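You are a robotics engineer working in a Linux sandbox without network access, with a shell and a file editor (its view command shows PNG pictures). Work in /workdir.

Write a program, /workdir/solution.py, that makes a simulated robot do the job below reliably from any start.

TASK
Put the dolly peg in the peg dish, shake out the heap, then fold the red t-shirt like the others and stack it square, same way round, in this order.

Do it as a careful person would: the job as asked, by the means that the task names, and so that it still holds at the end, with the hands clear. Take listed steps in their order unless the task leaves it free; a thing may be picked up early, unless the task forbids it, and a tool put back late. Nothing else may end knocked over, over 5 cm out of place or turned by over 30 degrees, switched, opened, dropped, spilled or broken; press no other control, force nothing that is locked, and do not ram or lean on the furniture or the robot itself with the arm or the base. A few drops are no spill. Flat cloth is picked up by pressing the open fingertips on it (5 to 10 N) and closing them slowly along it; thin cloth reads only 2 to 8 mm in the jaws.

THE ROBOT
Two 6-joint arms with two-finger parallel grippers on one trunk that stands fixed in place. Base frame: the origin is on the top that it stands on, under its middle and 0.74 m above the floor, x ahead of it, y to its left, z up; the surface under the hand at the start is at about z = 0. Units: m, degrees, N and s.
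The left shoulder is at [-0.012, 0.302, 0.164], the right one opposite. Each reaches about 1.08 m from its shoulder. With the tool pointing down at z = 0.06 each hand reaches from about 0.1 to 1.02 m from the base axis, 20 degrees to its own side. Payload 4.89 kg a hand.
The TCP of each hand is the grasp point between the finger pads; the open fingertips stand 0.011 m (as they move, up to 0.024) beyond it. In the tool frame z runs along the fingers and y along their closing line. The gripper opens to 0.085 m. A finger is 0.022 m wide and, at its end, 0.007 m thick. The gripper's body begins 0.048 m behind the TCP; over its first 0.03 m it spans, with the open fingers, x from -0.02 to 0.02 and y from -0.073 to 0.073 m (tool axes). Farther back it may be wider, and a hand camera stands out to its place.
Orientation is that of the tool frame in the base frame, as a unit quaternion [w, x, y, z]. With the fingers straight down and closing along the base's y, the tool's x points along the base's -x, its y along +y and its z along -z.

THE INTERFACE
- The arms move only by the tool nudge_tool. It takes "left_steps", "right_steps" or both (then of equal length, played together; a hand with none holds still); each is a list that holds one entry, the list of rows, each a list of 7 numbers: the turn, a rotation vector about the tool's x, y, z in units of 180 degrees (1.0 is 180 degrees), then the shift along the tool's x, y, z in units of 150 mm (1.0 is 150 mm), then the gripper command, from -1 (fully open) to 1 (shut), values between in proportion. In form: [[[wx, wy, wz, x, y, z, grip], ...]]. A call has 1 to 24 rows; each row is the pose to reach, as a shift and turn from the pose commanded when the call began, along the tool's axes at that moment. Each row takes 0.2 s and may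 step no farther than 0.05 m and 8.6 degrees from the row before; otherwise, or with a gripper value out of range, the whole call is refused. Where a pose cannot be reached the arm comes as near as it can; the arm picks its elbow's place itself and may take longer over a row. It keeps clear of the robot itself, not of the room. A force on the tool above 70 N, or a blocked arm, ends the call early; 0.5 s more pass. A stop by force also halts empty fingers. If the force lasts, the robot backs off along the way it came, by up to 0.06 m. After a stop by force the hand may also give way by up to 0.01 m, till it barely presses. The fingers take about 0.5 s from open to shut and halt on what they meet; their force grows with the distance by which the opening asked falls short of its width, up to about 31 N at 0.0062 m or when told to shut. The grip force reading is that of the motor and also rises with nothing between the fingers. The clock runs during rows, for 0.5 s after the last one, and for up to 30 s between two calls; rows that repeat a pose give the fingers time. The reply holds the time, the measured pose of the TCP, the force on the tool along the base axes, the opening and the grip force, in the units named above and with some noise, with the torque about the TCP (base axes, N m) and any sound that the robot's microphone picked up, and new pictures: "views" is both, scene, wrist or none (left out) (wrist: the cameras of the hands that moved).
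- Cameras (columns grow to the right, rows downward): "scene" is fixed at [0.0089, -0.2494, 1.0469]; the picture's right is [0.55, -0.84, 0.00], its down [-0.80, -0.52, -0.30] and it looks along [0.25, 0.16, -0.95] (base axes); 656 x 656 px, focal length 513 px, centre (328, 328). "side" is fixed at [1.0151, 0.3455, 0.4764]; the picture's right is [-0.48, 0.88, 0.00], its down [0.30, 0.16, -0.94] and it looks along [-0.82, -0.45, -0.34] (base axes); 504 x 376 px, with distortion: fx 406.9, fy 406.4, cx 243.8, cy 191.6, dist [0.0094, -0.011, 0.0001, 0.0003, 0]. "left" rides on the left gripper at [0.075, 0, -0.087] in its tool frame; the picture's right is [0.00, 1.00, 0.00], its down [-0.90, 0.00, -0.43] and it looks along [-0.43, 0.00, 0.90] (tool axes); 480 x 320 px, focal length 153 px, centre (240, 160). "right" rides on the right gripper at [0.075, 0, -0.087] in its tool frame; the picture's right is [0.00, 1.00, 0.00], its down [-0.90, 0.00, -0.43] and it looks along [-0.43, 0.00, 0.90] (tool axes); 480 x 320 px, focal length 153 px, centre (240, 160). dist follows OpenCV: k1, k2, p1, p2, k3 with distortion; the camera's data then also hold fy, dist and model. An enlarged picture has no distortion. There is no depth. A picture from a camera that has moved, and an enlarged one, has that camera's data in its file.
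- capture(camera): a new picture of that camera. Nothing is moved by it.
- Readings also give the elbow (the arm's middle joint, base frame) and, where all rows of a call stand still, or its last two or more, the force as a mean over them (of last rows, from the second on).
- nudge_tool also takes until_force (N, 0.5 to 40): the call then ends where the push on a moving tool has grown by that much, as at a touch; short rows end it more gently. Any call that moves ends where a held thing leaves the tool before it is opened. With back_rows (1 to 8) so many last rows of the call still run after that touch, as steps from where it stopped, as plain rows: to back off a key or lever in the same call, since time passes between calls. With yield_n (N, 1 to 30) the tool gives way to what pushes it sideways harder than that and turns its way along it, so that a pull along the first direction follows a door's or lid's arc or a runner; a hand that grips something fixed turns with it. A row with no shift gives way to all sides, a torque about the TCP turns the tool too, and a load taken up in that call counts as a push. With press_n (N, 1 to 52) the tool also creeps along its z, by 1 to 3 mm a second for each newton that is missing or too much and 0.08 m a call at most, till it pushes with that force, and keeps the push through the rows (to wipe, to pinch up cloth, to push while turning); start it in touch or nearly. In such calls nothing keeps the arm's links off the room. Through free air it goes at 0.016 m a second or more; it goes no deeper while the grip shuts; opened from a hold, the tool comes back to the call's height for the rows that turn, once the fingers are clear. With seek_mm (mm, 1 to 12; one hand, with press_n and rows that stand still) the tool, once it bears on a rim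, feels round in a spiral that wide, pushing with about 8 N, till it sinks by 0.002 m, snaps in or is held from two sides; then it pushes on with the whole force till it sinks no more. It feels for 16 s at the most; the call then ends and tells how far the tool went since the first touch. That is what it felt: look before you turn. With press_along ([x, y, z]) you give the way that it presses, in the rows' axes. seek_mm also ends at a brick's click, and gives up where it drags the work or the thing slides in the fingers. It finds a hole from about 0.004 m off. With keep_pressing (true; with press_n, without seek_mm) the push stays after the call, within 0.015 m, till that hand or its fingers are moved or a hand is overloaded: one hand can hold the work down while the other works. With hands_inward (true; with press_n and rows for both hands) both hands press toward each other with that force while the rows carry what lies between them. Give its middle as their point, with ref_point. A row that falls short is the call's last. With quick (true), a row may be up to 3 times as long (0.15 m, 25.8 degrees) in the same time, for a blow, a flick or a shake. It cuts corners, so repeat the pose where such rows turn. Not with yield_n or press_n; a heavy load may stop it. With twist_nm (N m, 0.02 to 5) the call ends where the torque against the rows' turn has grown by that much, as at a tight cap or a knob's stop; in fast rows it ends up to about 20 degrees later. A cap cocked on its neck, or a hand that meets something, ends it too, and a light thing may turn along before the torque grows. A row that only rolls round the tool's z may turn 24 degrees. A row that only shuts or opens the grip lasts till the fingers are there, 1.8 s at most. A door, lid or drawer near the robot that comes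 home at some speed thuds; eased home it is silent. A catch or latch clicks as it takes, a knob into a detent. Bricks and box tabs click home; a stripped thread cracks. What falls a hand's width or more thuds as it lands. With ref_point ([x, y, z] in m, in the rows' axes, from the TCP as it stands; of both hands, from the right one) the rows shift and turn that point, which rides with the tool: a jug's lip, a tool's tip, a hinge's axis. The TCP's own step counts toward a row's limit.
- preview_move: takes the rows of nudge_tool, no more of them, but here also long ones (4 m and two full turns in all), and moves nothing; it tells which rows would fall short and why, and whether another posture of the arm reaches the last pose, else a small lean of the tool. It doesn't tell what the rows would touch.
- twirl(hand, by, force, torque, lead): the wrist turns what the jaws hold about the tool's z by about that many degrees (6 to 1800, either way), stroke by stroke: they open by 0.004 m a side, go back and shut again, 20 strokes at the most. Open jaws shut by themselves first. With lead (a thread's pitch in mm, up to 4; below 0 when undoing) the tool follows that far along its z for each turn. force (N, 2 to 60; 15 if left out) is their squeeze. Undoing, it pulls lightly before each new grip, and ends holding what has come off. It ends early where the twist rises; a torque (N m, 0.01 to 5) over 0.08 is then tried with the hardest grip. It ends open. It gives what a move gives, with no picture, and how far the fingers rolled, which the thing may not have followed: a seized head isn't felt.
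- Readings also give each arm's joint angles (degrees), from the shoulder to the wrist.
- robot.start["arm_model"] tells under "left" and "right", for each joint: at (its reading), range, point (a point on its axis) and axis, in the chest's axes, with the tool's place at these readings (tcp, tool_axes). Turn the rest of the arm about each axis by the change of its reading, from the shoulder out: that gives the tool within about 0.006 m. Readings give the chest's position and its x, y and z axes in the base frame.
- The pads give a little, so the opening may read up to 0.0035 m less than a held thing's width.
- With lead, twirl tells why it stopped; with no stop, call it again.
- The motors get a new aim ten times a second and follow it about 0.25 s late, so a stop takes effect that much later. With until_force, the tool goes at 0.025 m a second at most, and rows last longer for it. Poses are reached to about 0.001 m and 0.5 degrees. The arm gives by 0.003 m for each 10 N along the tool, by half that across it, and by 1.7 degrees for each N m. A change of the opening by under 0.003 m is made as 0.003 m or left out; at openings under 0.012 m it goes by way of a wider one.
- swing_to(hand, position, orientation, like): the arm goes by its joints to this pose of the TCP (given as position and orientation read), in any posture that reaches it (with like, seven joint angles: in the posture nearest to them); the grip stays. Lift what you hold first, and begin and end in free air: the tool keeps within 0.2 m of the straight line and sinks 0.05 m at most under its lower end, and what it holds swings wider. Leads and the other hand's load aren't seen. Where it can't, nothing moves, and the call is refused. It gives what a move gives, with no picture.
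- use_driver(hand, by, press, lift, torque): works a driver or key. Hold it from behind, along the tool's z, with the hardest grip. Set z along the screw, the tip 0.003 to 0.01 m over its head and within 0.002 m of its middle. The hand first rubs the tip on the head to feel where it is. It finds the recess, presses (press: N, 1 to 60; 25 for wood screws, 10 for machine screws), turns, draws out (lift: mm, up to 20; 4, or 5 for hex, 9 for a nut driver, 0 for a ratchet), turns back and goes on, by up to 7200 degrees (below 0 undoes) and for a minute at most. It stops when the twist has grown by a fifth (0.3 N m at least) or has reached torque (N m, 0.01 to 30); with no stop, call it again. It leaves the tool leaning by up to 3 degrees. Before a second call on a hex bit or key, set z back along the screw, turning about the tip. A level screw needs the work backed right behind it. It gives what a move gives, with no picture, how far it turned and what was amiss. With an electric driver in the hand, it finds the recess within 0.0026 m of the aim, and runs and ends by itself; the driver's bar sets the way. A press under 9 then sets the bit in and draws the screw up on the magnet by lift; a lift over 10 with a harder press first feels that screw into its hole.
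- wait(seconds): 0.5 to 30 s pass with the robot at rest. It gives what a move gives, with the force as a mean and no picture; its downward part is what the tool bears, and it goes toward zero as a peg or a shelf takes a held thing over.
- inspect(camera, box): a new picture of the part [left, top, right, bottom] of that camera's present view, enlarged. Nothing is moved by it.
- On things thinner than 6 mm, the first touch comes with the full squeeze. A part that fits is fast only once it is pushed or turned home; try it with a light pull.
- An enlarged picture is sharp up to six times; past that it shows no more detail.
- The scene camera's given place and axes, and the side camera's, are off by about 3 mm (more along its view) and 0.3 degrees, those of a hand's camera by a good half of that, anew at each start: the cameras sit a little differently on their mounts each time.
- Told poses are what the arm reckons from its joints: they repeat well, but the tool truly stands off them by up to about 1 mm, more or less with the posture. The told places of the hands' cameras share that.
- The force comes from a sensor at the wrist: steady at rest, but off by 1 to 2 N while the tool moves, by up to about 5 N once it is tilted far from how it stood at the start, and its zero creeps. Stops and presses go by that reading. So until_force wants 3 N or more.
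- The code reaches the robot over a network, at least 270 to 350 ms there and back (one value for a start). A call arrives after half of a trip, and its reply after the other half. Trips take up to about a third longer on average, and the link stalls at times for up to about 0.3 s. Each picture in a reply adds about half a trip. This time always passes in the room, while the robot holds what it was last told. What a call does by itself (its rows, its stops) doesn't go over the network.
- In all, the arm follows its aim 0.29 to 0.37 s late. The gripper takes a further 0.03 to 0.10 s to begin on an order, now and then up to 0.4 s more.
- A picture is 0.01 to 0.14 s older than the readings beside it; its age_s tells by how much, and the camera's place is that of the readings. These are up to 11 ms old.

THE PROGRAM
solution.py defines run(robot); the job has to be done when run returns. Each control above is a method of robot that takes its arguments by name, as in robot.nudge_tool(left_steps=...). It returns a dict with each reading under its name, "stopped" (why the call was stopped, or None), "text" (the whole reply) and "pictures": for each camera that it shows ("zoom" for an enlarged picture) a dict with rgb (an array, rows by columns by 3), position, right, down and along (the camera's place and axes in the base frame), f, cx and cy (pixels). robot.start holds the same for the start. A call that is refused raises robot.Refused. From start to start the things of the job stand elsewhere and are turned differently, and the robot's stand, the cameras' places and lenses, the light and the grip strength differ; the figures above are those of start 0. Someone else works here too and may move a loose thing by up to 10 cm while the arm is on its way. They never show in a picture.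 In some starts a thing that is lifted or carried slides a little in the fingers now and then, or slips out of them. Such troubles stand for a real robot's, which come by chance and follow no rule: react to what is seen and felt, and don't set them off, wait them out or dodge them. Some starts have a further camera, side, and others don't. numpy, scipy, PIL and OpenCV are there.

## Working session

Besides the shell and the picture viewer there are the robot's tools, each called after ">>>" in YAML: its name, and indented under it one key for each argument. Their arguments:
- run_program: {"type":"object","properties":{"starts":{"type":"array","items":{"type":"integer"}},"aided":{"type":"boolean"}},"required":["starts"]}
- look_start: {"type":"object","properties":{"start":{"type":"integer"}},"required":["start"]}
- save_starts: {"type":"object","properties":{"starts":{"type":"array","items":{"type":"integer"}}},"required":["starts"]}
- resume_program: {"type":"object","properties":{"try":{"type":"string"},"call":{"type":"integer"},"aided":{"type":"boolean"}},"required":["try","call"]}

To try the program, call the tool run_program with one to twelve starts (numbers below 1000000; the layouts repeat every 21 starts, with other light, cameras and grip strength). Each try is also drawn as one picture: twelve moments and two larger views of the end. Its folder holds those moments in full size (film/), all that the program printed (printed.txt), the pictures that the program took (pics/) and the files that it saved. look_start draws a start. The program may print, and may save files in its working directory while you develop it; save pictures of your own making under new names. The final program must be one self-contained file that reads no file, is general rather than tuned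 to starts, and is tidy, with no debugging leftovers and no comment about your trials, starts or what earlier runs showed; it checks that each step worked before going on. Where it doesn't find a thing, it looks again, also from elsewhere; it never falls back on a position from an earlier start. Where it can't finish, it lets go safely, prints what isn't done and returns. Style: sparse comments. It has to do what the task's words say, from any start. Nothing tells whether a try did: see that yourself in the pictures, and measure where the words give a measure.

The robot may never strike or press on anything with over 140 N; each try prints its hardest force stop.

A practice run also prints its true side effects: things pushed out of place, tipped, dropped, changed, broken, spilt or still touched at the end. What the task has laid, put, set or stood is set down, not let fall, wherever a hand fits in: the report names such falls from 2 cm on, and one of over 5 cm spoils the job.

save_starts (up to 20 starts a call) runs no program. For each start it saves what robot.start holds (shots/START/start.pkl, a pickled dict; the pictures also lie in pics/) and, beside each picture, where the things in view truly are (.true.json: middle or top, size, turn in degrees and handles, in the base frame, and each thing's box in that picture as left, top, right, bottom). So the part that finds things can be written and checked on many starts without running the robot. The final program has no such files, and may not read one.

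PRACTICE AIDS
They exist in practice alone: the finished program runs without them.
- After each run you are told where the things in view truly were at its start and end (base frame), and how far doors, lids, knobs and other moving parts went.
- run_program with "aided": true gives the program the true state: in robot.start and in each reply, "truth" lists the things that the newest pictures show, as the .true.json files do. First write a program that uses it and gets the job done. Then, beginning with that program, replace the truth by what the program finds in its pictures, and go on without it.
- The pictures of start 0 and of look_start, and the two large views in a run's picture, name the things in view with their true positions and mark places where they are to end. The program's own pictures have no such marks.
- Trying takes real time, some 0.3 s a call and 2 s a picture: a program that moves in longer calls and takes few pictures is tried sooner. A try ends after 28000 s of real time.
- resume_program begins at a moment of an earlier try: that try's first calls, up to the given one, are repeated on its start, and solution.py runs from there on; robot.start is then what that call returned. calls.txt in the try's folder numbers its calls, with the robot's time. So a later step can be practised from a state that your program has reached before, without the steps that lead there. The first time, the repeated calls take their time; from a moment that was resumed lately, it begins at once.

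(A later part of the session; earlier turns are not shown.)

```bash
cd /workdir; cat src/a_head.py src/b_arms.py; cat build.sh final.sh
```

```text
"""Put the dolly peg in its dish, shake out the red t-shirt, fold it like the others and stack it."""
import itertools

import cv2
import numpy as np
from scipy import ndimage, optimize, stats
from scipy.spatial.transform import Rotation

HANDS = ("left", "right")
SIDE = {"left": 1, "right": -1}
OTHER = {"left": "right", "right": "left"}
WIDE = 0.085
UP = np.array([0.0, 0.0, 1.0])


class GiveUp(Exception):
    pass


def first(items):
    return items[0]


def norm(v):
    return np.linalg.norm(v, axis=-1)


def unit(v):
    v = np.asarray(v, float)
    return v / np.maximum(norm(v), 1e-9)[..., None]


def heading(v):
    v = np.asarray(v, float)
    return np.degrees(np.arctan2(v[..., 1], v[..., 0]))


def towards(angle):
    return np.stack([np.cos(np.radians(angle)), np.sin(np.radians(angle))], -1)


def across(v):
    v = np.asarray(v, float)
    return np.stack([-v[..., 1], v[..., 0]], -1)


def wrap(angle, period=360):
    return (angle + period / 2) % period - period / 2


def at_height(xy, z):
    xy = np.asarray(xy, float)[..., :2]
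    return np.concatenate([xy, np.broadcast_to(z, xy.shape[:-1])[..., None]], -1)


# ---------------------------------------------------------------- arms
# A pose is [x, y, z, yaw, lean x, lean y, opening] of the shut fingertips. At yaw 0 the jaws close
# along the base's y; the lean (degrees) is the way that the fingers point, off the vertical.

TIP = 0.0243
CAMERA = np.array([0.075, 0, -0.088 - TIP])
LEANS = np.vstack([[0, 0]] + [size * towards(np.arange(n) * 360 / n) for size, n in ((11, 6), (23, 12), (37, 14))])


def pose(xy, z, yaw, opening=0.0, lean=(0, 0)):
    xy, lean = np.asarray(xy, float), np.asarray(lean, float)
    return np.stack(np.broadcast_arrays(xy[..., 0], xy[..., 1], z, yaw, lean[..., 0], lean[..., 1], opening), -1)


def changed(old, xy=None, z=None, yaw=None, opening=None, lean=None):
    new = np.array(old, float)
    for where, value in ((slice(0, 2), xy), (2, z), (3, yaw), (slice(4, 6), lean), (6, opening)):
        if value is not None:
            new[..., where] = value
    return new


def tool_turn(poses):
    poses = np.atleast_2d(poses)
    nil = np.zeros(len(poses))
    lean = Rotation.from_rotvec(np.c_[poses[:, 5], -poses[:, 4], nil], degrees=True)
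    return lean * Rotation.from_rotvec(np.c_[nil, nil, poses[:, 3]], degrees=True) * Rotation.from_quat([0, 1, 0, 0])


def segment_gaps(a, b, c, d):
    u, v, w = b - a, d - c, a - c
    uu, uv, vv, uw, vw = (np.einsum("...i,...i", p, q) for p, q in ((u, u), (u, v), (v, v), (u, w), (v, w)))
    s = np.clip((uv * vw - vv * uw) / (uu * vv - uv ** 2 + 1e-12), 0, 1)
    t = np.clip((uv * s + vw) / (vv + 1e-12), 0, 1)
    s = np.clip((uv * t - uw) / (uu + 1e-12), 0, 1)
    return norm(w + s[..., None] * u - t[..., None] * v)


def least_gap(one, other):
    """Between two sets of capsules, each given as (starts, ends, radii)."""
    (a, b, r), (c, d, s) = one, other
    gaps = segment_gaps(a[..., :, None, :], b[..., :, None, :], c[..., None, :, :], d[..., None, :, :])
    return (gaps - r[:, None] - s).min((-1, -2))


def some(capsules, which):
    return capsules[0][..., which, :], capsules[1][..., which, :], capsules[2][which]


def lack(value, least):
    return np.maximum(least - value, 0)


class Arm:
    """Reach and outline (capsules, from the base out to the hand's camera) of one arm."""
    RADII = np.array([0.075, 0.062, 0.052, 0.062, 0.044, 0.042, 0.042, 0.042, 0.022, 0.014, 0.022])
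    MAST = (np.array([[0.03, 0, 0.03], [-0.04, 0, 0.1]]), np.array([[-0.04, 0, 0.1], [-0.04, 0, 1]]), np.array([0.04, 0.03]))
    NEAREST, FARTHEST = 0.21, 0.785

    def __init__(self, start, hand):
        model = start["arm_model"][hand]
        point = np.array(model["point"]) + start["chest position"]
        axis = np.array(model["axis"])
        self.side, self.base = SIDE[hand], point[0]
        flat = point - np.outer((point - self.base) @ axis[1], axis[1])
        wrist = point[5] + axis[5] * ((point[6] - point[5]) @ axis[5])
        self.upper, self.fore = norm(flat[3] - flat[1]), norm(flat[4] - flat[3])
        self.offset, self.link = abs((wrist - self.base) @ axis[1]), norm(wrist - point[5])
        self.tool = norm(np.array(model["tcp"]) + start["chest position"] - wrist) + TIP

    def solve(self, poses):
        poses = np.atleast_2d(poses)
        axes = tool_turn(poses).as_matrix()
        wrist = poses[:, :3] - self.tool * axes[..., 2]
        out = (wrist - self.base)[:, :2]
        swing = heading(out) + self.side * np.degrees(np.arcsin(self.offset / np.maximum(norm(out), self.offset)))
        ahead = at_height(towards(swing), 0)
        inward = self.side * np.cross(ahead, UP)
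        link = unit(self.side * np.cross(inward, axes[..., 2]))
        knuckle = wrist - self.link * link - self.offset * inward
        return dict(axes=axes, wrist=wrist, swing=swing, ahead=ahead, inward=inward, link=link, knuckle=knuckle,
                    span=norm(knuckle - self.base), radial=((knuckle - self.base) * ahead).sum(-1))

    def slack(self, poses):
        """By how much (m) the poses lie inside the arm's easy reach."""
        s = self.solve(poses)
        return np.minimum.reduce([self.FARTHEST - s["span"], s["span"] - self.NEAREST, s["radial"] - 0.13])

    def leaned(self, poses, most=55):
        """The poses, leaned away from the base or toward it as little as reach asks."""
        poses = np.array(np.atleast_2d(poses), float)
        short = np.nonzero(self.slack(poses) < 0)[0]
        if len(short):
            far = self.solve(poses[short])["span"] > self.FARTHEST
            way = unit(poses[short, :2] - self.base[:2]) * np.where(far, 1, -1)[:, None]
            low, high = np.zeros(len(short)), lack((poses[short, 4:6] * way).sum(-1), most)
            for _ in range(8):
                trial = poses[short]
                trial[:, 4:6] += way * (low + high)[:, None] / 2
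                good = self.slack(trial) >= 0
                low, high = np.where(good, low, (low + high) / 2), np.where(good, (low + high) / 2, high)
            poses[short, 4:6] += way * high[:, None]
        return poses

    def capsules(self, poses):
        poses = np.atleast_2d(poses)
        s = self.solve(poses)
        tip, inward, knuckle, wrist = poses[:, :3], s["inward"], s["knuckle"], s["wrist"]
        base = self.base + 0 * tip
        x, y, z = s["axes"].transpose(2, 0, 1)
        span = np.minimum(s["span"], self.upper + self.fore - 1e-4)
        rise = np.arctan2(knuckle[:, 2] - base[:, 2], s["radial"])
        rise += np.arccos(np.clip((span ** 2 + self.upper ** 2 - self.fore ** 2) / (2 * span * self.upper), -1, 1))
        elbow = base + self.upper * (np.cos(rise)[:, None] * s["ahead"] + np.sin(rise)[:, None] * UP)
        jaws, pads = np.maximum(poses[:, 6:] / 2 + 0.01, 0.042) * y, poses[:, 6:] / 2 * y
        ends = [(base - 0.12 * UP, base), (base, base + 0.16 * inward), (base + 0.138 * inward, elbow + 0.138 * inward),
                (elbow + 0.16 * inward, elbow), (elbow, knuckle), (knuckle - 0.02 * inward, knuckle + self.offset * inward),
                (wrist - (self.link + 0.03) * s["link"], wrist), (wrist - 0.03 * z, tip - 0.134 * z),
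                (tip - 0.079 * z - jaws, tip - 0.079 * z + jaws), (tip - 0.024 * z - pads, tip - 0.024 * z + pads),
                (tip - 0.144 * z, tip - 0.119 * z + 0.075 * x)]
        return (*np.array(ends).transpose(1, 2, 0, 3), self.RADII)

    def strain(self, poses, ground):
        """A penalty for poses out of reach, wound up, or near the table, the mast or the arm's own base."""
        poses = np.atleast_2d(poses)
        body = self.capsules(poses)
        a, b, radii = some(body, [5, 6, 7, 8, 10])
        height = np.minimum(*[p[..., 2] - ground(p[..., :2]) for p in (a, b)]) - radii
        mast = least_gap(some(body, slice(2, None)), self.MAST)
        own = least_gap(some(body, slice(7, None)), some(body, slice(0, 3)))
        twist = np.abs(poses[:, 3] - self.solve(poses)["swing"])
        return (4000 * (lack(self.slack(poses), -0.002) + lack(height.min(-1), 0.01)) + 6 * lack(152, twist)
                + 2000 * (lack(mast, 0.03) + lack(own, 0.045)))

    def yaw_near(self, xy, yaw, period=360):
        """The equal of a yaw that winds the wrist least."""
        easy = self.solve(pose(xy, 0.1, 0))["swing"].reshape(np.shape(xy)[:-1])
        return easy + wrap(yaw - easy, period)


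class Arms:
    """Plans and plays runs of poses on both arms and keeps track of what was commanded."""
    MARGIN = 0.04

    def __init__(self, robot):
        self.robot, self.now = robot, dict(robot.start)
        self.arm = {h: Arm(robot.start, h) for h in HANDS}
        self.sent = {h: pose((0, 0), 0, 0, min(self.opening(h), WIDE)) for h in HANDS}
        self.ground = lambda xy: 0 * xy[..., 0]
        for h in HANDS:
            self.reread(h)

    def call(self, name, **arguments):
        reply = getattr(self.robot, name)(**arguments)
        self.now.update(reply)
        return reply

    def turn(self, hand):
        return Rotation.from_quat(np.roll(self.now[hand + "_orientation"], -1))

    def place(self, hand):
        return self.now[hand + "_position"] + self.turn(hand).apply(TIP * UP)

    def opening(self, hand):
        return self.now[hand + "_opening"]

    def reread(self, hand):
        z, place = self.turn(hand).apply(UP), self.place(hand)
        lean = unit(z[:2]) * np.degrees(np.arccos(np.clip(-z[2], -1, 1)))
        upright = Rotation.from_rotvec([-lean[1], lean[0], 0], degrees=True) * self.turn(hand)
        yaw = self.arm[hand].yaw_near(place[:2], heading(upright.apply([-1, 0, 0])))
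        self.sent[hand] = pose(place, place[2], yaw, self.sent[hand][6], lean)

    def body(self, hand, poses=None):
        return self.arm[hand].capsules(self.sent[hand] if poses is None else poses)

    def clearance(self, poses):
        return least_gap(*[self.body(h, poses.get(h)) for h in HANDS])

    def awkward(self, hand, wanted, taken):
        """The cost of taking one pose for another; near the table a lean along the jaws costs most."""
        extra = taken[:, 4:6] - wanted[:, 4:6]
        askew = np.abs((extra * towards(taken[:, 3] + 90)).sum(-1))
        low = wanted[:, 2] < 0.012
        return (0.2 + 0.4 * low) * norm(extra) + 1.2 * low * askew + self.arm[hand].strain(taken, self.ground)

    def leanings(self, hand, wanted):
        """A pose with every spare lean, and their costs."""
        taken = self.arm[hand].leaned(changed([wanted] * len(LEANS), lean=wanted[4:6] + LEANS))
        return taken, self.awkward(hand, wanted[None], taken)

    def choices(self, wanted):
        """The leanings of both hands, and the cost of each pair of them."""
        taken, cost = zip(*[self.leanings(h, wanted[h]) if h in wanted else (self.sent[h][None], np.zeros(1)) for h in HANDS])
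        taken = dict(zip(HANDS, taken))
        (a, b, radii), right = (self.body(h, taken[h]) for h in HANDS)
        gap = least_gap((a[:, None], b[:, None], radii), right)
        return taken, cost[0][:, None] + cost[1] + 2000 * lack(gap, self.MARGIN)

    def plain_cost(self, ways):
        taken = {h: self.arm[h].leaned(w) for h, w in ways.items()}
        strain = sum(self.arm[h].strain(t, self.ground) for h, t in taken.items())
        return taken, strain + 2000 * lack(self.clearance(taken), self.MARGIN)

    def eased(self, ways):
        """The ways, with the leans that keep the arms clear of each other and of the room."""
        ways = self.track(ways, 0.12, 40)
        taken, cost = self.plain_cost(ways)
        if cost.max() < 1:
            return taken
        last, total, trail = {h: self.sent[h][None] for h in HANDS}, np.zeros((1, 1)), []
        for wanted in zip(*ways.values()):
            taken, cost = self.choices(dict(zip(ways, wanted)))
            left, right = (norm(last[h][:, None, 4:6] - taken[h][:, 4:6]) ** 2 / 60 for h in HANDS)
            by_left = total[:, None, :] + left[:, :, None]
            by_both = by_left.min(0)[:, :, None] + right
            trail.append((taken, by_left.argmin(0), by_both.argmin(1)))
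            last, total = taken, by_both.min(1) + cost
        i, j = np.unravel_index(total.argmin(), total.shape)
        best = {h: [] for h in HANDS}
        for taken, left, right in trail[::-1]:
            best["left"].append(taken["left"][i])
            best["right"].append(taken["right"][j])
            i, j = left[i, right[i, j]], right[i, j]
        return {h: np.array(best[h][::-1]) for h in ways}

    def track(self, ways, step=0.048, turn=8.2):
        """Rows (as poses) through the waypoints; all hands pass their n-th waypoints together."""
        last, rows = self.sent, {h: [] for h in ways}
        for goals in zip(*ways.values()):
            goals = dict(zip(ways, goals))
            count = int(np.ceil(max(max(norm(goal[:3] - last[h][:3]) / step, norm(goal[3:6] - last[h][3:6]) / turn, 1)
                                    for h, goal in goals.items())))
            for h, goal in goals.items():
                rows[h] += list(np.linspace(last[h], goal, count + 1)[1:])
            last = goals
        return {h: np.array(r) for h, r in rows.items()}

    def play(self, track, **options):
        """Sends the rows; returns whether all of them ran."""
        track = {h: self.arm[h].leaned(t) for h, t in track.items()}
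        limit = (0.149, 25.5) if options.get("quick") else (0.0495, 8.5)
        while True:
            before, over = {h: np.vstack([self.sent[h], t[:-1]]) for h, t in track.items()}, False
            for h, t in track.items():
                was, will = tool_turn(before[h]), tool_turn(t)
                shift = t[:, :3] - before[h][:, :3] - will.apply(TIP * UP) + was.apply(TIP * UP)
                over = over | (norm(shift) > limit[0]) | (np.degrees((was.inv() * will).magnitude()) > limit[1])
            if not over.any():
                break
            track = {h: np.insert(t, np.nonzero(over)[0], ((t + before[h]) / 2)[over], 0) for h, t in track.items()}
        row = 0
        while row < len(over):
            count = min(24, len(over) - row)
            for h, t in track.items():
                wound = np.nonzero(norm(t[row:row + count, 3:6] - self.sent[h][3:6]) > 150)[0]
                count = min([count, *wound])
            if not self.send({h: t[row:row + count] for h, t in track.items()}, options):
                return False
            row += count
        return True

    def send(self, rows, options):
        steps = {}
        for h, t in rows.items():
            back = tool_turn(self.sent[h])[0].inv()
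            turn = back * tool_turn(t)
            shift = back.apply(t[:, :3] - self.sent[h][:3]) - turn.apply(TIP * UP) + TIP * UP
            grip = np.clip(1 - 2 * t[:, 6] / WIDE, -1, 1)
            steps[h + "_steps"] = [np.c_[turn.as_rotvec() / np.pi, shift / 0.15, grip].tolist()]
        reply = self.call("nudge_tool", **steps, **options)
        done = not reply["stopped"] and all(norm(self.place(h) - t[-1, :3]) < 0.1 if "press_n" in options
                                            else norm(self.place(h) - t[-1, :3]) < 0.025 for h, t in rows.items())
        short = "out of reach" in reply["text"]
        for h, t in rows.items():
            steady = np.ptp(np.vstack([self.sent[h], t])[:, 3:6], axis=0).max() < 0.01
            opening = t[-1, 6] if done or np.ptp(t[:, 6]) == 0 else self.sent[h][6]
            self.sent[h] = changed(t[-1], opening=opening)
            if short or not (done or steady):
                self.reread(h)
            elif not done or "press_n" in options:
                self.sent[h][:3] = self.place(h)
        if short or not done and 'until_force' not in options: log('   STOP', reply['stopped'], [l for l in reply['text'].split('\n') if 'reach' in l or 'clear' in l or 'short' in l], {h: (t[-1].round(2).tolist(), self.sent[h].round(2).tolist()) for h, t in rows.items()}, 'gap %.3f' % self.clearance({})[0])  #DBG
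        return done

    def run(self, ways, step=0.048, rest=0, **options):
        track = self.track(ways, step, 20 if options.get("quick") else 8.2)
        return self.play({h: np.vstack([t] + [t[-1]] * rest) for h, t in track.items()}, **options)

    def go(self, ways, step=0.048, rest=0):
        return self.run(self.eased(ways), step, rest)

    def arc(self, hand, goal):
        """Waypoints that rise and swing round the arm's base to the goal."""
        base, now = self.arm[hand].base[:2], self.sent[hand]
        way = np.linspace(now, goal, 4)
        ends = np.array([now[:2], goal[:2]]) - base
        way[:, :2] = base + np.linspace(*norm(ends), 4)[:, None] * towards(np.linspace(*heading(ends), 4))
        way[:3, 2] = np.maximum(way[:3, 2], 0.15)
        way[1:, 6] = goal[6]
        return way

    def park(self, hand, busy, sight):
        """A pose for an idle hand, clear of the other's poses, of what hangs from them and of lines of sight."""
        arm, other = self.arm[hand], self.arm[OTHER[hand]]
        xy = arm.base[:2] + 0.42 * towards(arm.side * np.array([10, 35, 60, 85, 110]))
        parks = np.vstack([changed(self.sent[hand], z=max(self.sent[hand][2], 0.25)),
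                           pose(xy, 0.3, arm.yaw_near(xy, self.sent[hand][3], 60), self.sent[hand][6])])
        a, b, radii = arm.capsules(parks)
        busy = other.leaned(np.vstack([busy, changed(busy, z=0.1)]))
        gap = least_gap((a[:, None], b[:, None], radii), other.capsules(busy)).min(1)
        hiding = lack(least_gap(some((a, b, radii), slice(1, None)), sight), 0.04) if sight else 0
        return parks[np.argmin(2 * lack(gap, 0.1) + hiding + 0.001 * np.arange(len(parks)))]

    def untangle(self):
        """Draws both hands up and back toward their own sides."""
        goals = {h: changed(p, p[:2] + 0.12 * unit(self.arm[h].base[:2] + (0.3, 0) - p[:2]), max(p[2], 0.2)) for h, p in self.sent.items()}
        self.go({h: [changed(self.sent[h], z=goal[2]), goal] for h, goal in goals.items()})

    def fly(self, goals, busy=(), sight=None, rest=0):
        """Brings free hands to their goals, together or in turn; a hand without a goal makes room."""
        goals = dict(goals)
        for h in set(HANDS) - set(goals):
            goals[h] = self.park(h, np.vstack([goals[OTHER[h]], *busy]), sight)
        for _ in range(4):
            ways = {h: self.arc(h, goals[h]) for h in HANDS}
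            orders = [ways] + [{h: np.vstack([ways[h], [goals[h]] * 3]), OTHER[h]: ways[OTHER[h]][[0, 0, 0, 0, 1, 2, 3]]}
                               for h in HANDS]
            costs = [self.plain_cost(self.track(order, 0.1, 40))[1].max() + 10 * bool(k) for k, order in enumerate(orders)]
            for k in np.argsort(costs):
                ways = self.eased(orders[k])
                if self.clearance(self.track(ways)).min() > min(0.015, self.clearance({})[0] - 0.003):
                    return self.run(ways, 0.1, rest, quick=True)
            log('   UNTANGLE', {h: (self.sent[h].round(2).tolist(), goals[h].round(2).tolist()) for h in HANDS})  #DBG
            self.untangle()
        return False
cd /workdir/src; cat a_head.py x_dbg.py x_dev.py b_arms.py c_view.py d_shirt.py e_room.py f_cloth.py g_job.py "$@" > ../solution.py
cd /workdir/src; cat a_head.py b_arms.py c_view.py d_shirt.py e_room.py f_cloth.py g_job.py | grep -v '#DBG$' > ../${1:-solution.py}
```

```bash
cd /workdir; sed -n 225,395p src/g_job.py
```

```text
        options, extras = [], []
        for hand in HANDS:
            cost, site = min((self.site(hand, order, None) for order in orders), key=first)
            arm = self.arms.arm[hand]
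            for yaw in self.hands.yaws(hand, point, closing):
                spots = np.vstack([(point + self.centre) / 2, site.world([(-0.54, 0), (-0.53, 0), (-0.03, 0), (0, 0)])])
                spin = np.clip(yaw - heading(point - arm.base[:2]), -90, 90)
                stops = pose(spots, [0.3, 0.59, 0.5, 0.04, 0.012], heading(spots - arm.base[:2]) + spin)
                options.append([{hand: p} for p in (pose(point, self.surface(point), yaw, JAWS), *stops)])
                extras.append(cost)
        pick, *stops = self.hands.cheapest(options, extras)
        hand, = pick
        end, way = stops[-1][hand][:2], unit(stops[-1][hand][:2] - stops[1][hand][:2])
        log('trail', hand, point.round(3), stops[1][hand][:2].round(2), end.round(2))  #DBG
        self.hands.pinch(pick, 0.03, [stop[hand] for stop in stops])
        self.centre, self.radius = end - 0.24 * way, 0.28
        self.hands.carry([stops[0], {hand: changed(stops[0][hand], z=0.59)}, stops[1]])
        self.hands.shake([hand], shakes)
        self.hands.carry(stops[2:])
        self.hands.release({hand: way}, 0.01)
        self.way = way

    def lay(self, grips, site, order, face, depth, width, shake=False):
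        """Lifts the shirt by two points and lays it down again, drawn along the site's axis to its origin."""
        line = Hold.uncrossed(site.angle + 90 * order)
        options = []
        for yaws in itertools.product(*[self.hands.yaws(h, *grip) for h, grip in zip(HANDS, grips)]):
            hold = Hold({h: pose(grip[0], self.surface(grip[0]), yaw, JAWS) for h, grip, yaw in zip(HANDS, grips, yaws)})
            hold.width = width
            options.append([hold.picks, hold.at(site.world((-depth, 0)), depth, line), hold.at(site.origin, 0.013, line)])
        hold = Hold(self.hands.cheapest(options)[0])
        top, start = depth + 0.08 + 0.04 * shake, site.world((-depth - 0.04, 0))
        log('lay', hold.middle.round(2), round(hold.line), round(hold.width, 3), '->', site.origin.round(2), site.angle, order, round(line))  #DBG
        self.hands.pinch(hold.picks, 0.02 * shake)
        over = (hold.middle + self.centre) / 2
        self.centre, self.radius = site.world((0.02 - depth / 2, 0)), 0.3
        self.hands.carry([hold.at(hold.middle, 0.04, hold.line), hold.at(over, top - 0.12, hold.line), hold.at(over, top, hold.line),
                          hold.at(start, top, line)], rest=3 * (not shake))
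        if hold.width < width - 0.015:
            hold.width = self.hands.stretch(min(width + 0.01, hold.width + 0.06))
            log('   stretched', round(hold.width, 3))  #DBG
            self.hands.carry([hold.at(start, top, line)])
        if shake:
            self.hands.shake(HANDS)
        hold.width += 0.01 * (not shake)
        stops = [hold.at(site.world((-short, 0)), z, line) for short, z in (
            (depth + 0.04, depth + 0.02), (depth + 0.028, depth - 0.04), (0.18, 0.15), (0.09, 0.075), (0.035, 0.03), (0, 0.013))]
        self.hands.carry(stops, rest=1)
        self.hands.release(dict.fromkeys(HANDS, site.axes[0]))
        self.face = face

    def shares(self, grips):
        """Both ways to share two grips between the hands: cost, grips (left, right), their points, and +1 if as given."""
        for kept in (1, -1):
            pair = np.array([point for point, _ in grips[::kept]])
            yield self.sites.pair_cost(*pair), grips[::kept], pair, kept

    def lay_anyhow(self, grips, kind, depth, width, face=0):
        """Lays the shirt where that is easiest; by the hem with its face known, rather so that it needs no more turning."""
        plans = []
        for (cost, share, pair, kept), order in itertools.product(self.shares(grips), (1, -1)):
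            hopeful, after = kind == "shoulder" and order == self.handed, -face * kept * order
            more, site = self.site(kind, order, pair, order if kind == "shoulder" else None, hopeful)
            more += 50 if face * kept == self.handed else 20 * (after > 0)
            plans.append((cost + more - 15 * hopeful, share, site, order, after))
        log(kind, [(round(p[0]), p[4]) for p in plans])  #DBG
        self.lay(*min(plans, key=first)[1:], depth, width, shake=kind == "ends")

    @staticmethod
    def tip(outline, way):
        point = outline.farthest(way)
        out = outline.outward(point)
        return point - 0.016 * out, across(out)

    @staticmethod
    def grip(outline, lie, name, side, misses=0, beyond=0.0):
        """Where to pinch the edge by a corner of the hem, or at or beyond a shoulder, and the way out there."""
        if name == "hem":
            corner = mark(name, side)
            out, aside = (unit(lie.world(corner) - lie.world(corner - step)) for step in ((-0.01, 0), (0, 0.01 * side)))
            return outline.farthest(out + aside, lie.world(corner), 0.05) - (0.009 + 0.008 * misses) * out - 0.018 * aside, out
        point = outline.nearest(lie.world(mark(name, side) + beyond * unit(mark("tip", side) - mark(name, side))))
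        out = outline.outward(point)
        return point - (0.007 + 0.008 * misses) * out, out

    def free(self, outline, lie, name, side):
        """Whether a point of the pattern shows at the outline with no far-off layer under or over it."""
        spot = mark(name, side)
        alone = lie.cover(spot) > 0.02 or abs(spot @ lie.normal - lie.offset) < 0.04
        return alone and abs(outline.depth(lie.world(spot))) < 0.035

    def corner(self, outline):
        """A jutting point of the outline that is easy to reach, with some chance in the choice; on the pile, the middle."""
        ring = outline.ring[::4]
        if outline.depth(self.pile.origin) > 0.03:
            return self.pile.origin, self.pile.axes[1]
        if self.room.clear(ring).max() < 0.03:
            return outline.centre, self.pile.axes[1]
        sharp = norm(ring - (np.roll(ring, 4, 0) + np.roll(ring, -4, 0)) / 2)
        score = 3 * sharp + norm(ring - outline.centre) + self.rng.uniform(0, 0.06, len(ring))
        score -= 0.004 * np.minimum(*[self.sites.effort(h, ring) for h in HANDS])
        score -= 6 * (lack(self.room.clear(ring), 0.05) + lack(self.room.inside(ring), 0.015))
        convex = cv2.convexHull(ring.astype(np.float32), returnPoints=False)[:, 0]
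        point = ring[convex[score[convex].argmax()]]
        out = outline.outward(point)
        return point - 0.016 * out, across(out)

    def stacking_stops(self, hold, handed, along=0.07, aside=0.0):
        """Poses that lay a folded shirt on the pile, fold first, when it is held so far from its middle."""
        aim = Frame(self.pile.world((0, -LOPSIDED[0])), self.pile.angle - LOPSIDED[1])
        line, hang = Hold.uncrossed(aim.angle - 90 * handed), along + self.pile_size[0] / 2
        return [hold.at(aim.world((along - short, aside)), PILE_TOP + height, line)
                for short, height in ((hang + 0.012, hang + 0.06), (hang + 0.012, hang + 0.015), (hang - 0.012, hang - 0.035), (0.095, 0.1), (0, 0.02))]

    def handedness(self):
        """+1 if the left hand had better bring the wearer's left shoulder to the pile, else -1."""
        costs = {}
        for handed, flips in itertools.product((1, -1), itertools.product((0, 1), repeat=2)):
            spots = self.pile.world(abreast(0, 0.13, -handed))
            picks = {h: pose(spot, 0, self.hands.yaws(h, spot, self.pile.axes[1])[flip]) for h, spot, flip in zip(HANDS, spots, flips)}
            costs[handed, flips] = self.hands.cost(self.stacking_stops(Hold(picks, 10), handed)[::2])
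        log('handedness', np.round(list(costs.values())))  #DBG
        return min(costs, key=costs.get)[0]

    def turn_face_down(self, outline, lie, face, misses, beyonds):
        """Lays the shirt, whose upper face is known, a step nearer to lying ready to fold."""
        wanted, plans = self.handed, []
        grips = [self.grip(outline, lie, "shoulder", side, misses, beyond) for side, beyond in zip((1, -1), beyonds)]
        direct = self.site("shoulder", wanted, None, wanted, True)[0]
        for cost, share, pair, kept in self.shares(grips):
            order = -face * kept
            more, site = self.site("shoulder", order, pair, wanted, True)
            plans.append((cost + more, share, site, order, -1))
            for other in (1, -1) if order != wanted else ():
                more, site = self.site("shoulder", other, pair, -other)
                plans.append((cost + more + direct + 25, share, site, other, -order * other))
        cost, *plan = min(plans, key=first)
        log('facing', face, [(round(p[0]), p[3]) for p in plans], round(direct))  #DBG
        if cost < direct + 110:
            self.lay(*plan, 0.394, 0.256 + 0.85 * sum(beyonds))
        else:
            side = int(self.rng.choice((1, -1)))
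            self.trail(*self.grip(outline, lie, "hem", side), [-face * side * wanted])

    def foldable(self, shirt):
        corners, body = shirt.world(abreast(0.4, 0.16, self.handed)), shirt.world(spaced(PATTERN, 0.03))
        cost = self.sites.pair_cost(*corners) + self.sites.winding(corners, self.pile.world(abreast(0, 0.16, -self.handed)))
        log('   foldable', round(cost), self.room.inside(body).min().round(3), self.room.clear(body).min().round(3))  #DBG
        planned = self.site("shoulder", self.handed, None, self.handed, True)[0]
        return cost < planned + 100 and self.room.inside(body).min() > -0.03 and self.room.clear(body).min() > -0.015

    def flank(self, outline):
        """The tip that lies farthest from the line between the two ends."""
        ring = outline.ring[::6]
        ends = ring[list(divmod(norm(ring[:, None] - ring).argmax(), len(ring)))]
        aside = across(unit(ends[1] - ends[0]))
        return self.tip(outline, aside * np.sign(max((ring - ends[0]) @ aside, key=abs)))

    def loosen(self, outline, way, steps):
        """One step on a shirt whose shape tells nothing yet; returns its kind, as steps lists those before it."""
        short = way is not None and np.ptp(outline.ring @ way) + 3 * (outline.area - 0.055) < 0.445 - 0.003 * len(steps)
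        if short and steps[-3:] == ["end"] * 3 or steps[-1:] == ["spread"] and steps.count("spread") % 2 == 0:
            self.trail(*self.flank(outline), shakes=3)
            return "flank"
        if way is None:
            self.trail(*self.corner(outline), shakes=2)
            return "corner"
        if short:
            self.trail(*self.tip(outline, -way))
            return "end"
        self.lay_anyhow([self.tip(outline, way * end) for end in (1, -1)], "ends", 0.3, 0.52)
```

```bash
cd /workdir; cat src/f_cloth.py; cat src/e_room.py
```

```text
# ---------------------------------------------------------------- handling cloth

JAWS, PRESS = 0.035, 7


class Dropped(Exception):
    """A pinch missed, the cloth slipped, or a move with it was cut short."""


class Sites:
    """Finds where on the table the cloth can be laid and worked on."""

    def __init__(self, arms, room):
        self.arms, self.room = arms, room
        cells = room.cells[::4, ::4]
        self.bases, self.efforts = np.array([arms.arm[h].base[:2] for h in HANDS]), {}
        for hand, high in itertools.product(HANDS, (False, True)):
            xy, arm, costs = cells.reshape(-1, 2), arms.arm[hand], []
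            for spin in (-90, 90):
                wanted = pose(xy, 0.45 * high, arm.yaw_near(xy, heading(xy - arm.base[:2])) + spin)
                taken = arm.leaned(wanted)
                costs.append(norm(taken[:, 4:6]) ** 2 / (90 if high else 25) + np.minimum(arm.strain(taken, arms.ground), 400))
            robot = np.minimum(norm(xy[:, None] - self.bases).min(1), norm(xy) + 0.1)
            cramped = (20 * lack(robot, 0.4)) ** 2 + (8 * lack(0.7, norm(xy - arm.base[:2]))) ** 2
            self.efforts[hand, high] = (np.min(costs, 0) + cramped).reshape(cells.shape[:2])

    def effort(self, hand, xy, high=False):
        index = np.moveaxis((xy - Room.CORNER) / (4 * Room.CELL), -1, 0)
        return ndimage.map_coordinates(self.efforts[hand, high], index, order=1, mode="nearest")

    def crossing(self, left, right, high):
        """How much the arms are in each other's way with their fingertips at these points."""
        bodies = []
        for hand, xy in zip(HANDS, (left, right)):
            wanted = pose(xy, 0.45 * high, heading(left - right), 0, -12 * SIDE[hand] * unit(left - right))
            bodies.append(some(self.arms.body(hand, self.arms.arm[hand].leaned(wanted)), slice(0, 10)))
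        return 15 * (lack(least_gap(*bodies), 0.05) / 0.05) ** 2

    def pair_cost(self, left, right):
        left, right = np.atleast_2d(left, right)
        return (self.effort("left", left) + self.effort("right", right) + self.crossing(left, right, False))[0]

    def winding(self, first, second):
        """The cost, for the wrists, of bringing the hands from one pair of points (left, right) to another."""
        turns = [Hold.uncrossed(heading(pair[0] - pair[1])) - heading(pair - self.bases) for pair in map(np.array, (first, second))]
        return (0.02 * lack(115, np.abs(turns[1] - turns[0])) ** 2).sum()

    def find(self, footprint, pairs=(), shared=(), carries=(), hands=HANDS):
        """Cost and frame of the best site at each heading. Pairs are (left point, right point, high); shared pairs may be
        taken either way round, or one by one; carries are (point, high) for one of the given hands."""
        room = self.room
        middle, cells = footprint.mean(0), room.cells[::4, ::4].reshape(-1, 2)
        cells = cells[(room.inside(cells) > 0.1) & (room.clear(cells) > 0.1) & (cells[:, 0] > 0.25)]
        ring = spaced(footprint, 0.03)
        body = np.vstack([ring, (ring[::2] + middle) / 2])

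        def costs(origins, axes, exact):
            def both(left, right, high=False):
                left, right = origins + left @ axes, origins + right @ axes
                return self.effort("left", left, high) + self.effort("right", right, high) + (exact and self.crossing(left, right, high))
            points = origins[:, None] + body @ axes
            clear, inside = room.clear(points).min(1), room.inside(points).min(1)
            cost = 1500 * lack(clear, 0.025) + 400 * lack(clear, 0.07) + 1200 * lack(inside, 0.01) + 250 * lack(inside, 0.05)
            cost += sum(both(*pair) for pair in pairs)
            for pair in shared:
                singly = sum(np.minimum(*[self.effort(h, origins + point @ axes) for h in HANDS]) for point in pair)
                cost += np.minimum.reduce([both(*pair), both(*pair[::-1]), singly + 50])
            return cost + np.min([sum(self.effort(h, origins + p @ axes, high) for p, high in carries) + 0 * cost for h in hands], 0)

        found = []
        for angle in np.arange(0, 360, 7.5):
            axes = Frame((0, 0), angle).axes
            origins = cells - middle @ axes
            cost = costs(origins, axes, False)
            best = np.argsort(cost)[:60:3]
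            origins = origins[best]
            cost = costs(origins, axes, True) if cost.min() < 400 else cost[best]
            found.append((cost.min(), Frame(origins[cost.argmin()], angle)))
        return found


class Hold:
    """Poses of two hands on one cloth, from the point between them and the heading of the line from right to left."""

    def __init__(self, picks, tilt=0):
        self.picks, self.tilt = picks, tilt
        span = picks["left"][:2] - picks["right"][:2]
        self.middle, self.width, self.line = picks["right"][:2] + span / 2, norm(span), self.uncrossed(heading(span))

    @staticmethod
    def uncrossed(line):
        return 90 + wrap(line - 90)

    def at(self, middle, z, line, lean=(0, 0)):
        way = towards(line)
        return {h: pose(middle + SIDE[h] * way * self.width / 2, z, self.picks[h][3] + line - self.line, 0,
                        lean - SIDE[h] * way * self.tilt) for h in HANDS}


def abreast(along, width, order):
    """Two points side by side in a frame, the left hand's first; with order +1 it is the left one."""
    return np.array([(along, order * width / 2), (along, -order * width / 2)])


def together(stops):
    return {h: np.array([stop[h] for stop in stops]) for h in stops[0]}


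class Hands:
    """Pinches, carries, shakes and lays cloth."""

    def __init__(self, arms, room):
        self.arms, self.room = arms, room

    def yaws(self, hand, point, out):
        """Both yaws at which the jaws close along a direction."""
        return [self.arms.arm[hand].yaw_near(point, heading(out) + spin) for spin in (-90, 90)]

    def cost(self, stops):
        """How hard a run of poses for one hand or both is to follow."""
        twists = [abs(p[3] - self.arms.arm[h].solve(p)["swing"][0]) for stop in stops for h, p in stop.items()]
        cost = sum(0.03 * abs(p[3] - self.arms.sent[h][3]) for h, p in stops[0].items()) + 0.6 * lack(120, max(twists))
        if len(stops[0]) == 2:
            return cost + sum(self.arms.choices(stop)[1].min() for stop in stops)
        return cost + sum(self.arms.leanings(*item)[1].min() for stop in stops for item in stop.items())

    def cheapest(self, options, extras=0):
        costs = np.add([self.cost(stops) for stops in options], extras)
        log('   costs', np.round(costs))  #DBG
        return options[np.argmin(costs)]

    def touch(self, ways, clear, step=0.004):
        """Follows the ways, and over their last stretch feels along the fingers for what lies there."""
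        rows = {}
        for h, way in ways.items():
            x, y, z = tool_turn(way[-1]).as_matrix()[0].T
            lifts = np.array([clear + 0.012, clear, 0]) + way[-1, 6] / 2 * abs(y[2]) + 0.011 * abs(x[2])
            rows[h] = np.vstack([way[:-1], way[-1] + np.outer(lifts, [*z / z[2], 0, 0, 0, 0])])
        if not self.arms.run({h: way[:-1] for h, way in rows.items()}):
            return False
        if clear:
            self.arms.run({h: way[-1:] for h, way in rows.items()}, step, until_force=4)
        return True

    def pinch(self, picks, clear=0.0, busy=()):
        arms = self.arms
        if min(self.room.clear(p[:2]) for p in picks.values()) < 0.04:
            clear = max(clear, 0.02)
        if not (arms.fly({h: changed(p, z=p[2] + 0.1) for h, p in picks.items()}, [*picks.values(), *busy])
                and self.touch(arms.eased({h: [changed(p, z=p[2] + 0.004)] for h, p in picks.items()}), clear)):
            raise Dropped
        closing = {h: changed([arms.sent[h]] * 10, opening=arms.sent[h][6] * np.r_[[1] * 5, 0.8, 0.6, 0.4, 0, 0]) for h in picks}
        for rows in closing.values():
            # Leaning jaws sink as they shut, so that the lower finger stays on the table.
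            _, y, z = tool_turn(rows[0]).as_matrix()[0].T
            rows[:, :3] -= np.outer((rows[0, 6] - rows[:, 6]) / 2 * abs(y[2]), z / z[2])
        if not arms.play(closing, press_n=PRESS):
            arms.run({h: [changed(arms.sent[h], z=arms.sent[h][2] + 0.002, opening=0)] for h in picks}, rest=2)
        log('   pinched', {h: (self.arms.place(h).round(3).tolist(), self.arms.sent[h][3:6].round().tolist(), self.arms.opening(h), self.arms.now[h + '_wrist_force'][2]) for h in picks})  #DBG
        self.check(picks)

    def check(self, hands, least=0.0006):
        if not all(least < self.arms.opening(h) < 0.03 for h in hands):
            raise Dropped

    def carry(self, stops, step=0.048, rest=0):
        if not self.arms.go(together(stops), step, rest):
            raise Dropped
        self.check(stops[0])

    def shake(self, hands, times=2):
        rows = {h: [changed(self.arms.sent[h], z=self.arms.sent[h][2] - dip) for dip in (0.11, 0.11, 0, 0) * times] for h in hands}
        if not self.arms.play(rows, quick=True):
            raise Dropped
        self.check(hands)

    def stretch(self, most):
        """Draws the hands apart until the cloth is taut; returns the width at which it hangs easy."""
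        sent = self.arms.sent
        span = sent["left"][:2] - sent["right"][:2]
        more = max(most - norm(span), 0.002) * unit(span) / 2
        self.arms.run({h: [changed(sent[h], sent[h][:2] + SIDE[h] * more)] for h in HANDS}, 0.01, until_force=3)
        self.check(HANDS)
        return norm(sent["left"][:2] - sent["right"][:2]) - 0.012

    def release(self, aways, rise=0.002, opening=0.024, draw=0.03):
        """Opens a little, and draws the fingers off the edge before they go up."""
        ways = {}
        for h, away in aways.items():
            here = changed(self.arms.sent[h], opening=opening)
            ways[h] = [here, here, changed(here, here[:2] + draw * away, here[2] + rise),
                       changed(here, here[:2] + (draw + 0.01) * away, here[2] + 0.09)]
        self.arms.go(ways, 0.03)

    def share_out(self, grips):
        """Cost, and first and last poses, of the best way to give the hands grips, each (point, way out, path)."""
        options = []
        for hands in itertools.permutations(HANDS, len(grips)):
            for yaws in itertools.product(*[self.yaws(h, *grip[:2]) for h, grip in zip(hands, grips)]):
                options.append([{h: pose(grip[0], 0, yaw, JAWS) for h, grip, yaw in zip(hands, grips, yaws)},
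                                {h: pose(grip[2][-1], grip[2][-1, 2], yaw) for h, grip, yaw in zip(hands, grips, yaws)}])
        return min(((self.cost(stops), stops[0]) for stops in options), key=first)

    def lead(self, grips, away):
        """Pinches points of the edge and leads them along their paths."""
        picks = self.share_out(grips)[1]
        ways = {h: pose(path, path[:, 2], pick[3]) for (h, pick), (_, _, path) in zip(picks.items(), grips)}
        self.pinch(picks, 0, list(ways.values()))
        self.carry([dict(zip(ways, stop)) for stop in zip(*ways.values())], 0.03, rest=1)
        self.release(dict.fromkeys(picks, away))

    def let_go(self):
        """Lowers whatever the hands still hold, over free table if it hangs, and opens them."""
        arms = self.arms
        holding = [h for h in HANDS if arms.sent[h][6] < 0.012 and arms.opening(h) > 0.0006]
        if holding:
            spot = np.mean([arms.sent[h][:2] for h in holding], 0)
            cells = self.room.cells[::4, ::4].reshape(-1, 2)
            free = np.minimum.reduce([self.room.inside(cells), self.room.clear(cells), 0.2 + 0 * cells[:, 0]])
            shift = (cells[np.argmax(free - 0.15 * norm(cells - spot))] - spot) * (arms.sent[holding[0]][2] > 0.1)
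            if len(holding) == 1 and shift.any():
                arms.fly({holding[0]: arms.sent[holding[0]]}, [changed(arms.sent[holding[0]], spot + shift)])
            over = {h: changed(arms.sent[h], arms.sent[h][:2] + shift) for h in holding}
            down = {h: changed(p, z=min(p[2], self.room.height(p[:2]) + 0.045), lean=(0, 0)) for h, p in over.items()}
            arms.go(together([over, down]))
        opened = {h: changed(arms.sent[h], opening=max(arms.sent[h][6], JAWS)) for h in HANDS}
        arms.run(together([opened, opened, {h: changed(p, z=max(p[2], 0.18)) for h, p in opened.items()}]))
# ---------------------------------------------------------------- looking round

class Eyes:
    """Takes pictures, and brings a hand's camera to where it sees a place."""

    def __init__(self, arms):
        self.arms, self.used = arms, []

    def view(self, picture, camera):
        parts = [some(self.arms.body(h), slice(0, 7 if h == camera else None)) for h in HANDS]
        capsules = [capsule for a, b, radii in parts for capsule in zip(a[0], b[0], radii + 0.006)]
        return View(picture, capsules + list(zip(*Arm.MAST)))

    def take(self, name, camera, **arguments):
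        pictures = self.arms.call(name, camera=camera, **arguments)["pictures"]
        for h in HANDS:
            self.arms.sent[h][:3] = self.arms.place(h)
        return self.view(next(iter(pictures.values())), camera)

    def wide(self, camera):
        if camera in HANDS:
            return self.take("inspect", camera, box=[0, 0, 480, 185])
        return self.take("capture", camera)

    def zoom(self, hand, centre, radius, z=0.0):
        ring = at_height(centre + radius * towards(np.arange(0, 360, 20)), z)
        local = self.arms.turn(hand).inv().apply(ring - self.arms.place(hand)) - CAMERA
        rays = local @ np.array([[0, 1, 0], [-0.903, 0, -0.43], [-0.43, 0, 0.903]]).T
        pixels = (240, 160) + 153 * rays[:, :2] / np.maximum(rays[:, 2:], 0.02)
        box = [*np.clip(pixels.min(0), 0, (440, 280)), *np.clip(pixels.max(0), 40, (480, 320))]
        return self.take("inspect", hand, box=[int(v) for v in box])

    def stations(self, hand, centre, radius, z, bias):
        """Poses from which the hand's camera sees a circle, and their costs."""
        arm, height = self.arms.arm[hand], max(2.05 * radius, 0.24)
        out = unit(centre - arm.base[:2])
        spin, back, aside = (v.ravel() for v in np.meshgrid([0, 45, -45, 90, -90, 140, -140], [-0.2, 0, 0.15, 0.3, 0.45], [0, -0.2, 0.2]))
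        slant = back[:, None] * out + aside[:, None] * across(out)
        yaw = arm.yaw_near(centre, heading(out)) + spin
        poses = pose(centre, 0, yaw, self.arms.sent[hand][6], unit(slant) * np.degrees(np.arctan(norm(slant)))[:, None] - bias * towards(yaw))
        poses[:, :3] = at_height(centre - slant * height, z + height) - tool_turn(poses).apply(CAMERA)
        poses = arm.leaned(poses)
        axes = tool_turn(poses).as_matrix()
        camera = poses[:, :3] + axes @ CAMERA
        ring = at_height(centre + np.vstack([size * radius * towards(np.arange(0, 360, 30)) for size in (0.5, 0.95)]), z)
        x, y, depth = np.moveaxis((ring - camera[:, None]) @ axes, -1, 0)
        seen = (x < 0.38 * depth) & (-x < np.tan(np.radians(27 + bias)) * depth) & (np.abs(y) < 1.3 * depth)
        a, b, radii = some(arm.capsules(poses), slice(0, 7))
        seen &= (segment_gaps(camera[:, None, None], ring[:, None], a[:, None], b[:, None]) > radii).all(-1)
        travel = 12 * norm(poses[:, :3] - self.arms.sent[hand][:3]) + 0.04 * np.abs(yaw - self.arms.sent[hand][3])
        stale = sum(60 * (norm(camera - old) < 0.3 * height) for old in self.used)
        cost = 250 * (1 - seen.mean(1)) + 45 * norm(camera[:, :2] - centre) / height + travel + stale
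        return poses, cost + arm.strain(poses, self.arms.ground)

    def aim(self, centre, radius, z=0.0, hands=HANDS, bias=6, again=False):
        """Returns the hand that now looks at the circle; again asks for a new place."""
        centre = np.asarray(centre, float)
        self.used = self.used[-3:] if again else []
        options = {h: self.stations(h, centre, radius, z, bias) for h in hands}
        hand = min(options, key=lambda h: options[h][1].min())
        goal = options[hand][0][options[hand][1].argmin()]
        self.used.append(goal[:3] + tool_turn(goal)[0].apply(CAMERA))
        ring = at_height(centre + 0.8 * radius * towards(np.arange(0, 360, 45)), z)
        self.arms.fly({hand: goal}, sight=(ring, self.used[-1] + 0 * ring, np.zeros(len(ring))), rest=1)
        return hand

    def look(self, centre, radius, z=0.0, **options):
        self.hand = self.aim(centre, radius, z, **options)
        return self.zoom(self.hand, centre, radius, z)


class Room:
    """The table top as a raster: where it ends and what stands on it."""
    CORNER, CELL, SHAPE = np.array([-0.3, -1.05]), 0.005, (300, 420)

    def __init__(self, views, bases):
        self.cells = self.CORNER + self.CELL * lattice(*map(np.arange, self.SHAPE))
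        x, y = np.moveaxis(self.cells, -1, 0)
        known = (x > 0.1) & (x < 0.55) & (np.abs(y) < 0.5)
        bare, covered, vivid, red = np.zeros((4, *self.SHAPE))
        for view in views:
            steep = norm(self.cells - view.position[:2]) < 1.6 * view.position[2]
            seen = steep & (view.sample(view.open, self.cells) > 0.99)
            cloth = seen & (view.sample(view.red(), self.cells) > 0.5)
            red += cloth
            seen &= ~cloth
            if (seen & known).sum() > 800:
                tint, light = view.sample(cv2.blur(view.tint(), (3, 3)), self.cells), view.sample(view.g, self.cells)
                tint -= np.median(tint[seen & known], 0)
                lit = light > np.median(light[seen & known]) - 0.8
                plain = lit & (np.abs(tint[..., 0] - tint[..., 1]) < 0.29) & (np.abs(tint.sum(-1)) < 0.16)
                bare += seen & plain
                covered += seen & ~plain
                vivid += seen & lit & (tint[..., 1] < -0.6) & (tint.sum(-1) < -0.3)
                known = bare > covered
        vivid = ndimage.binary_opening(vivid > bare, iterations=5)
        votes = np.where(ndimage.binary_dilation(vivid, iterations=6), 0.3, np.sign(bare - covered) - 0.03)
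        votes[[0, -1]] = votes[:, [0, -1]] = -0.03
        frame, size = self.rectangle(votes)
        self.edge = -frame.beyond(self.cells, size)
        red = ndimage.binary_opening((red > 0) & (self.edge > 0), iterations=4)
        self.heap, self.stack = self.largest(red), self.largest(vivid & (self.edge > 0))
        self.fixed = (covered > bare) & (self.edge > 0.025) & ~ndimage.binary_dilation(red, iterations=8)
        self.fixed = ndimage.binary_opening(self.fixed, iterations=2)
        for base in bases:
            self.fixed |= norm(self.cells - base[:2]) < 0.1
        self.fixed |= norm(self.cells) < 0.065
        self.things = {}
        self.note()

    def largest(self, mask):
        labels = ndimage.label(mask)[0]
        return self.cells[labels == np.bincount(labels[mask]).argmax()].mean(0) if mask.any() else None

    def rectangle(self, votes):
        """Frame and size of the rectangle that holds the most votes."""
        axis, best = np.arange(-1.2, 1.2, 0.008), (-np.inf,)
        for angle in np.arange(-45, 45, 1.0):
            frame = Frame((0.35, 0), angle)
            turned = self.lookup(votes, frame.world(lattice(axis, axis)))
            spans = [slice(125, 175)] * 2
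            for k in (0, 1) * 3:
                total = np.cumsum((turned.T if k else turned)[:, spans[1 - k]].sum(1))
                end = np.argmax(total - np.minimum.accumulate(total))
                spans[k] = slice(total[:end + 1].argmin() + 1, end + 1)
            if turned[tuple(spans)].sum() > best[0]:
                ends = axis[[[span.start, span.stop - 1] for span in spans]]
                best = turned[tuple(spans)].sum(), Frame(frame.world(ends.mean(1)), angle), np.ptp(ends, axis=1) + 0.008
        return best[1:]

    def offset(self, view, feature):
        """A feature of the picture, taken from that of the bare table; 0 where the robot is in the way."""
        cells = self.cells[::2, ::2]
        bare = (self.inside(cells) > 0.02) & (self.clear(cells) > 0.01) & (view.sample(view.open, cells) > 0.99)
        return (feature - np.median(view.sample(feature, cells)[bare] if bare.any() else feature)) * view.open

    def note(self, **things):
        """Things are given as (frame, size, height)."""
        self.things.update(things)
        taken = self.fixed.copy()
        self.heights = 0.012 * self.fixed
        for frame, size, height in self.things.values():
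            taken |= frame.beyond(self.cells, size) < 0
            self.heights = np.maximum(self.heights, height * (frame.beyond(self.cells, size) < 0.01))
        self.gaps = self.CELL * (ndimage.distance_transform_edt(~taken) - ndimage.distance_transform_edt(taken))

    def lookup(self, raster, points):
        index = np.clip(np.round((points - self.CORNER) / self.CELL).astype(int), 0, np.array(self.SHAPE) - 1)
        return raster[index[..., 0], index[..., 1]]

    def inside(self, points):
        return self.lookup(self.edge, points)

    def clear(self, points):
        return self.lookup(self.gaps, points)

    def height(self, points):
        return self.lookup(self.heights, points)


# ---------------------------------------------------------------- the things

PEG, DISH = (0.095, 0.014), (0.125, 0.066)
DISH_TOP, PILE_TOP, PILE_RIM = 0.03, 0.048, 0.005


def find_pile(view, near):
    """Frame (heading to the collar), size and colour of the top shirt of the pile."""
    colour = np.median(view.sample(view.tint(), near + lattice(*[np.linspace(-0.04, 0.04, 9)] * 2), PILE_TOP), (0, 1))
    alike = view.like(colour)
    for outline in view.outlines(alike, PILE_TOP - 0.006)[:1]:
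        middle, angle, length, width = outline.box()
        ends = [view.neckline(Frame(middle + towards(a) * (length / 2 - 0.014), a), PILE_TOP, alike)[0] for a in (angle, angle + 180)]
        log('   pile', middle.round(3), round(angle), np.round([length, width, outline.area / length / width, *ends], 3))  #DBG
        if (outline.area > 0.8 * length * width and 0.15 < width < length < 0.28 and view.whole(outline, PILE_TOP)
                and max(ends) > min(ends) + 0.022):
            return Frame(middle, angle + 180 * np.argmax(ends)), np.array([length, width]) + 2 * PILE_RIM, colour
    return None


def find_small(view, room, name, centre=(0.3, 0), radius=0.7, z=0.014):
    """The frame of the dish, by its pale rim, or of the peg, by its wood."""
    pile, size, _ = room.things["pile"]
    feature, shape, rim, z = (view.r, DISH, 0.005, DISH_TOP) if name == "dish" else (view.r - view.b, PEG, None, z)
    feature = room.offset(view, feature) * ~ndimage.binary_dilation(view.red(), iterations=3)
    score, frame = view.find_box(feature, shape, z, centre, radius, 0.001 if radius < 0.15 else 0.003,
                                 lambda p: (room.inside(p) > 0.01) & (pile.beyond(p, size) > 0.025), rim)
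    log('   %s score %.2f' % (name, score), frame.origin.round(3), frame.angle)  #DBG
    return frame if score > 0.17 else None


def wood_in(view, dish):
    """How much the most wood-coloured strip of the dish's inside stands out from the rest."""
    warmth = view.sample(view.g - view.b, dish.world(lattice(np.arange(-54, 55), np.arange(-25, 26)) / 1000), 0.025)
    return cv2.blur(warmth, (7, 41))[20:-20, 3:-3].max() - np.median(warmth)
```

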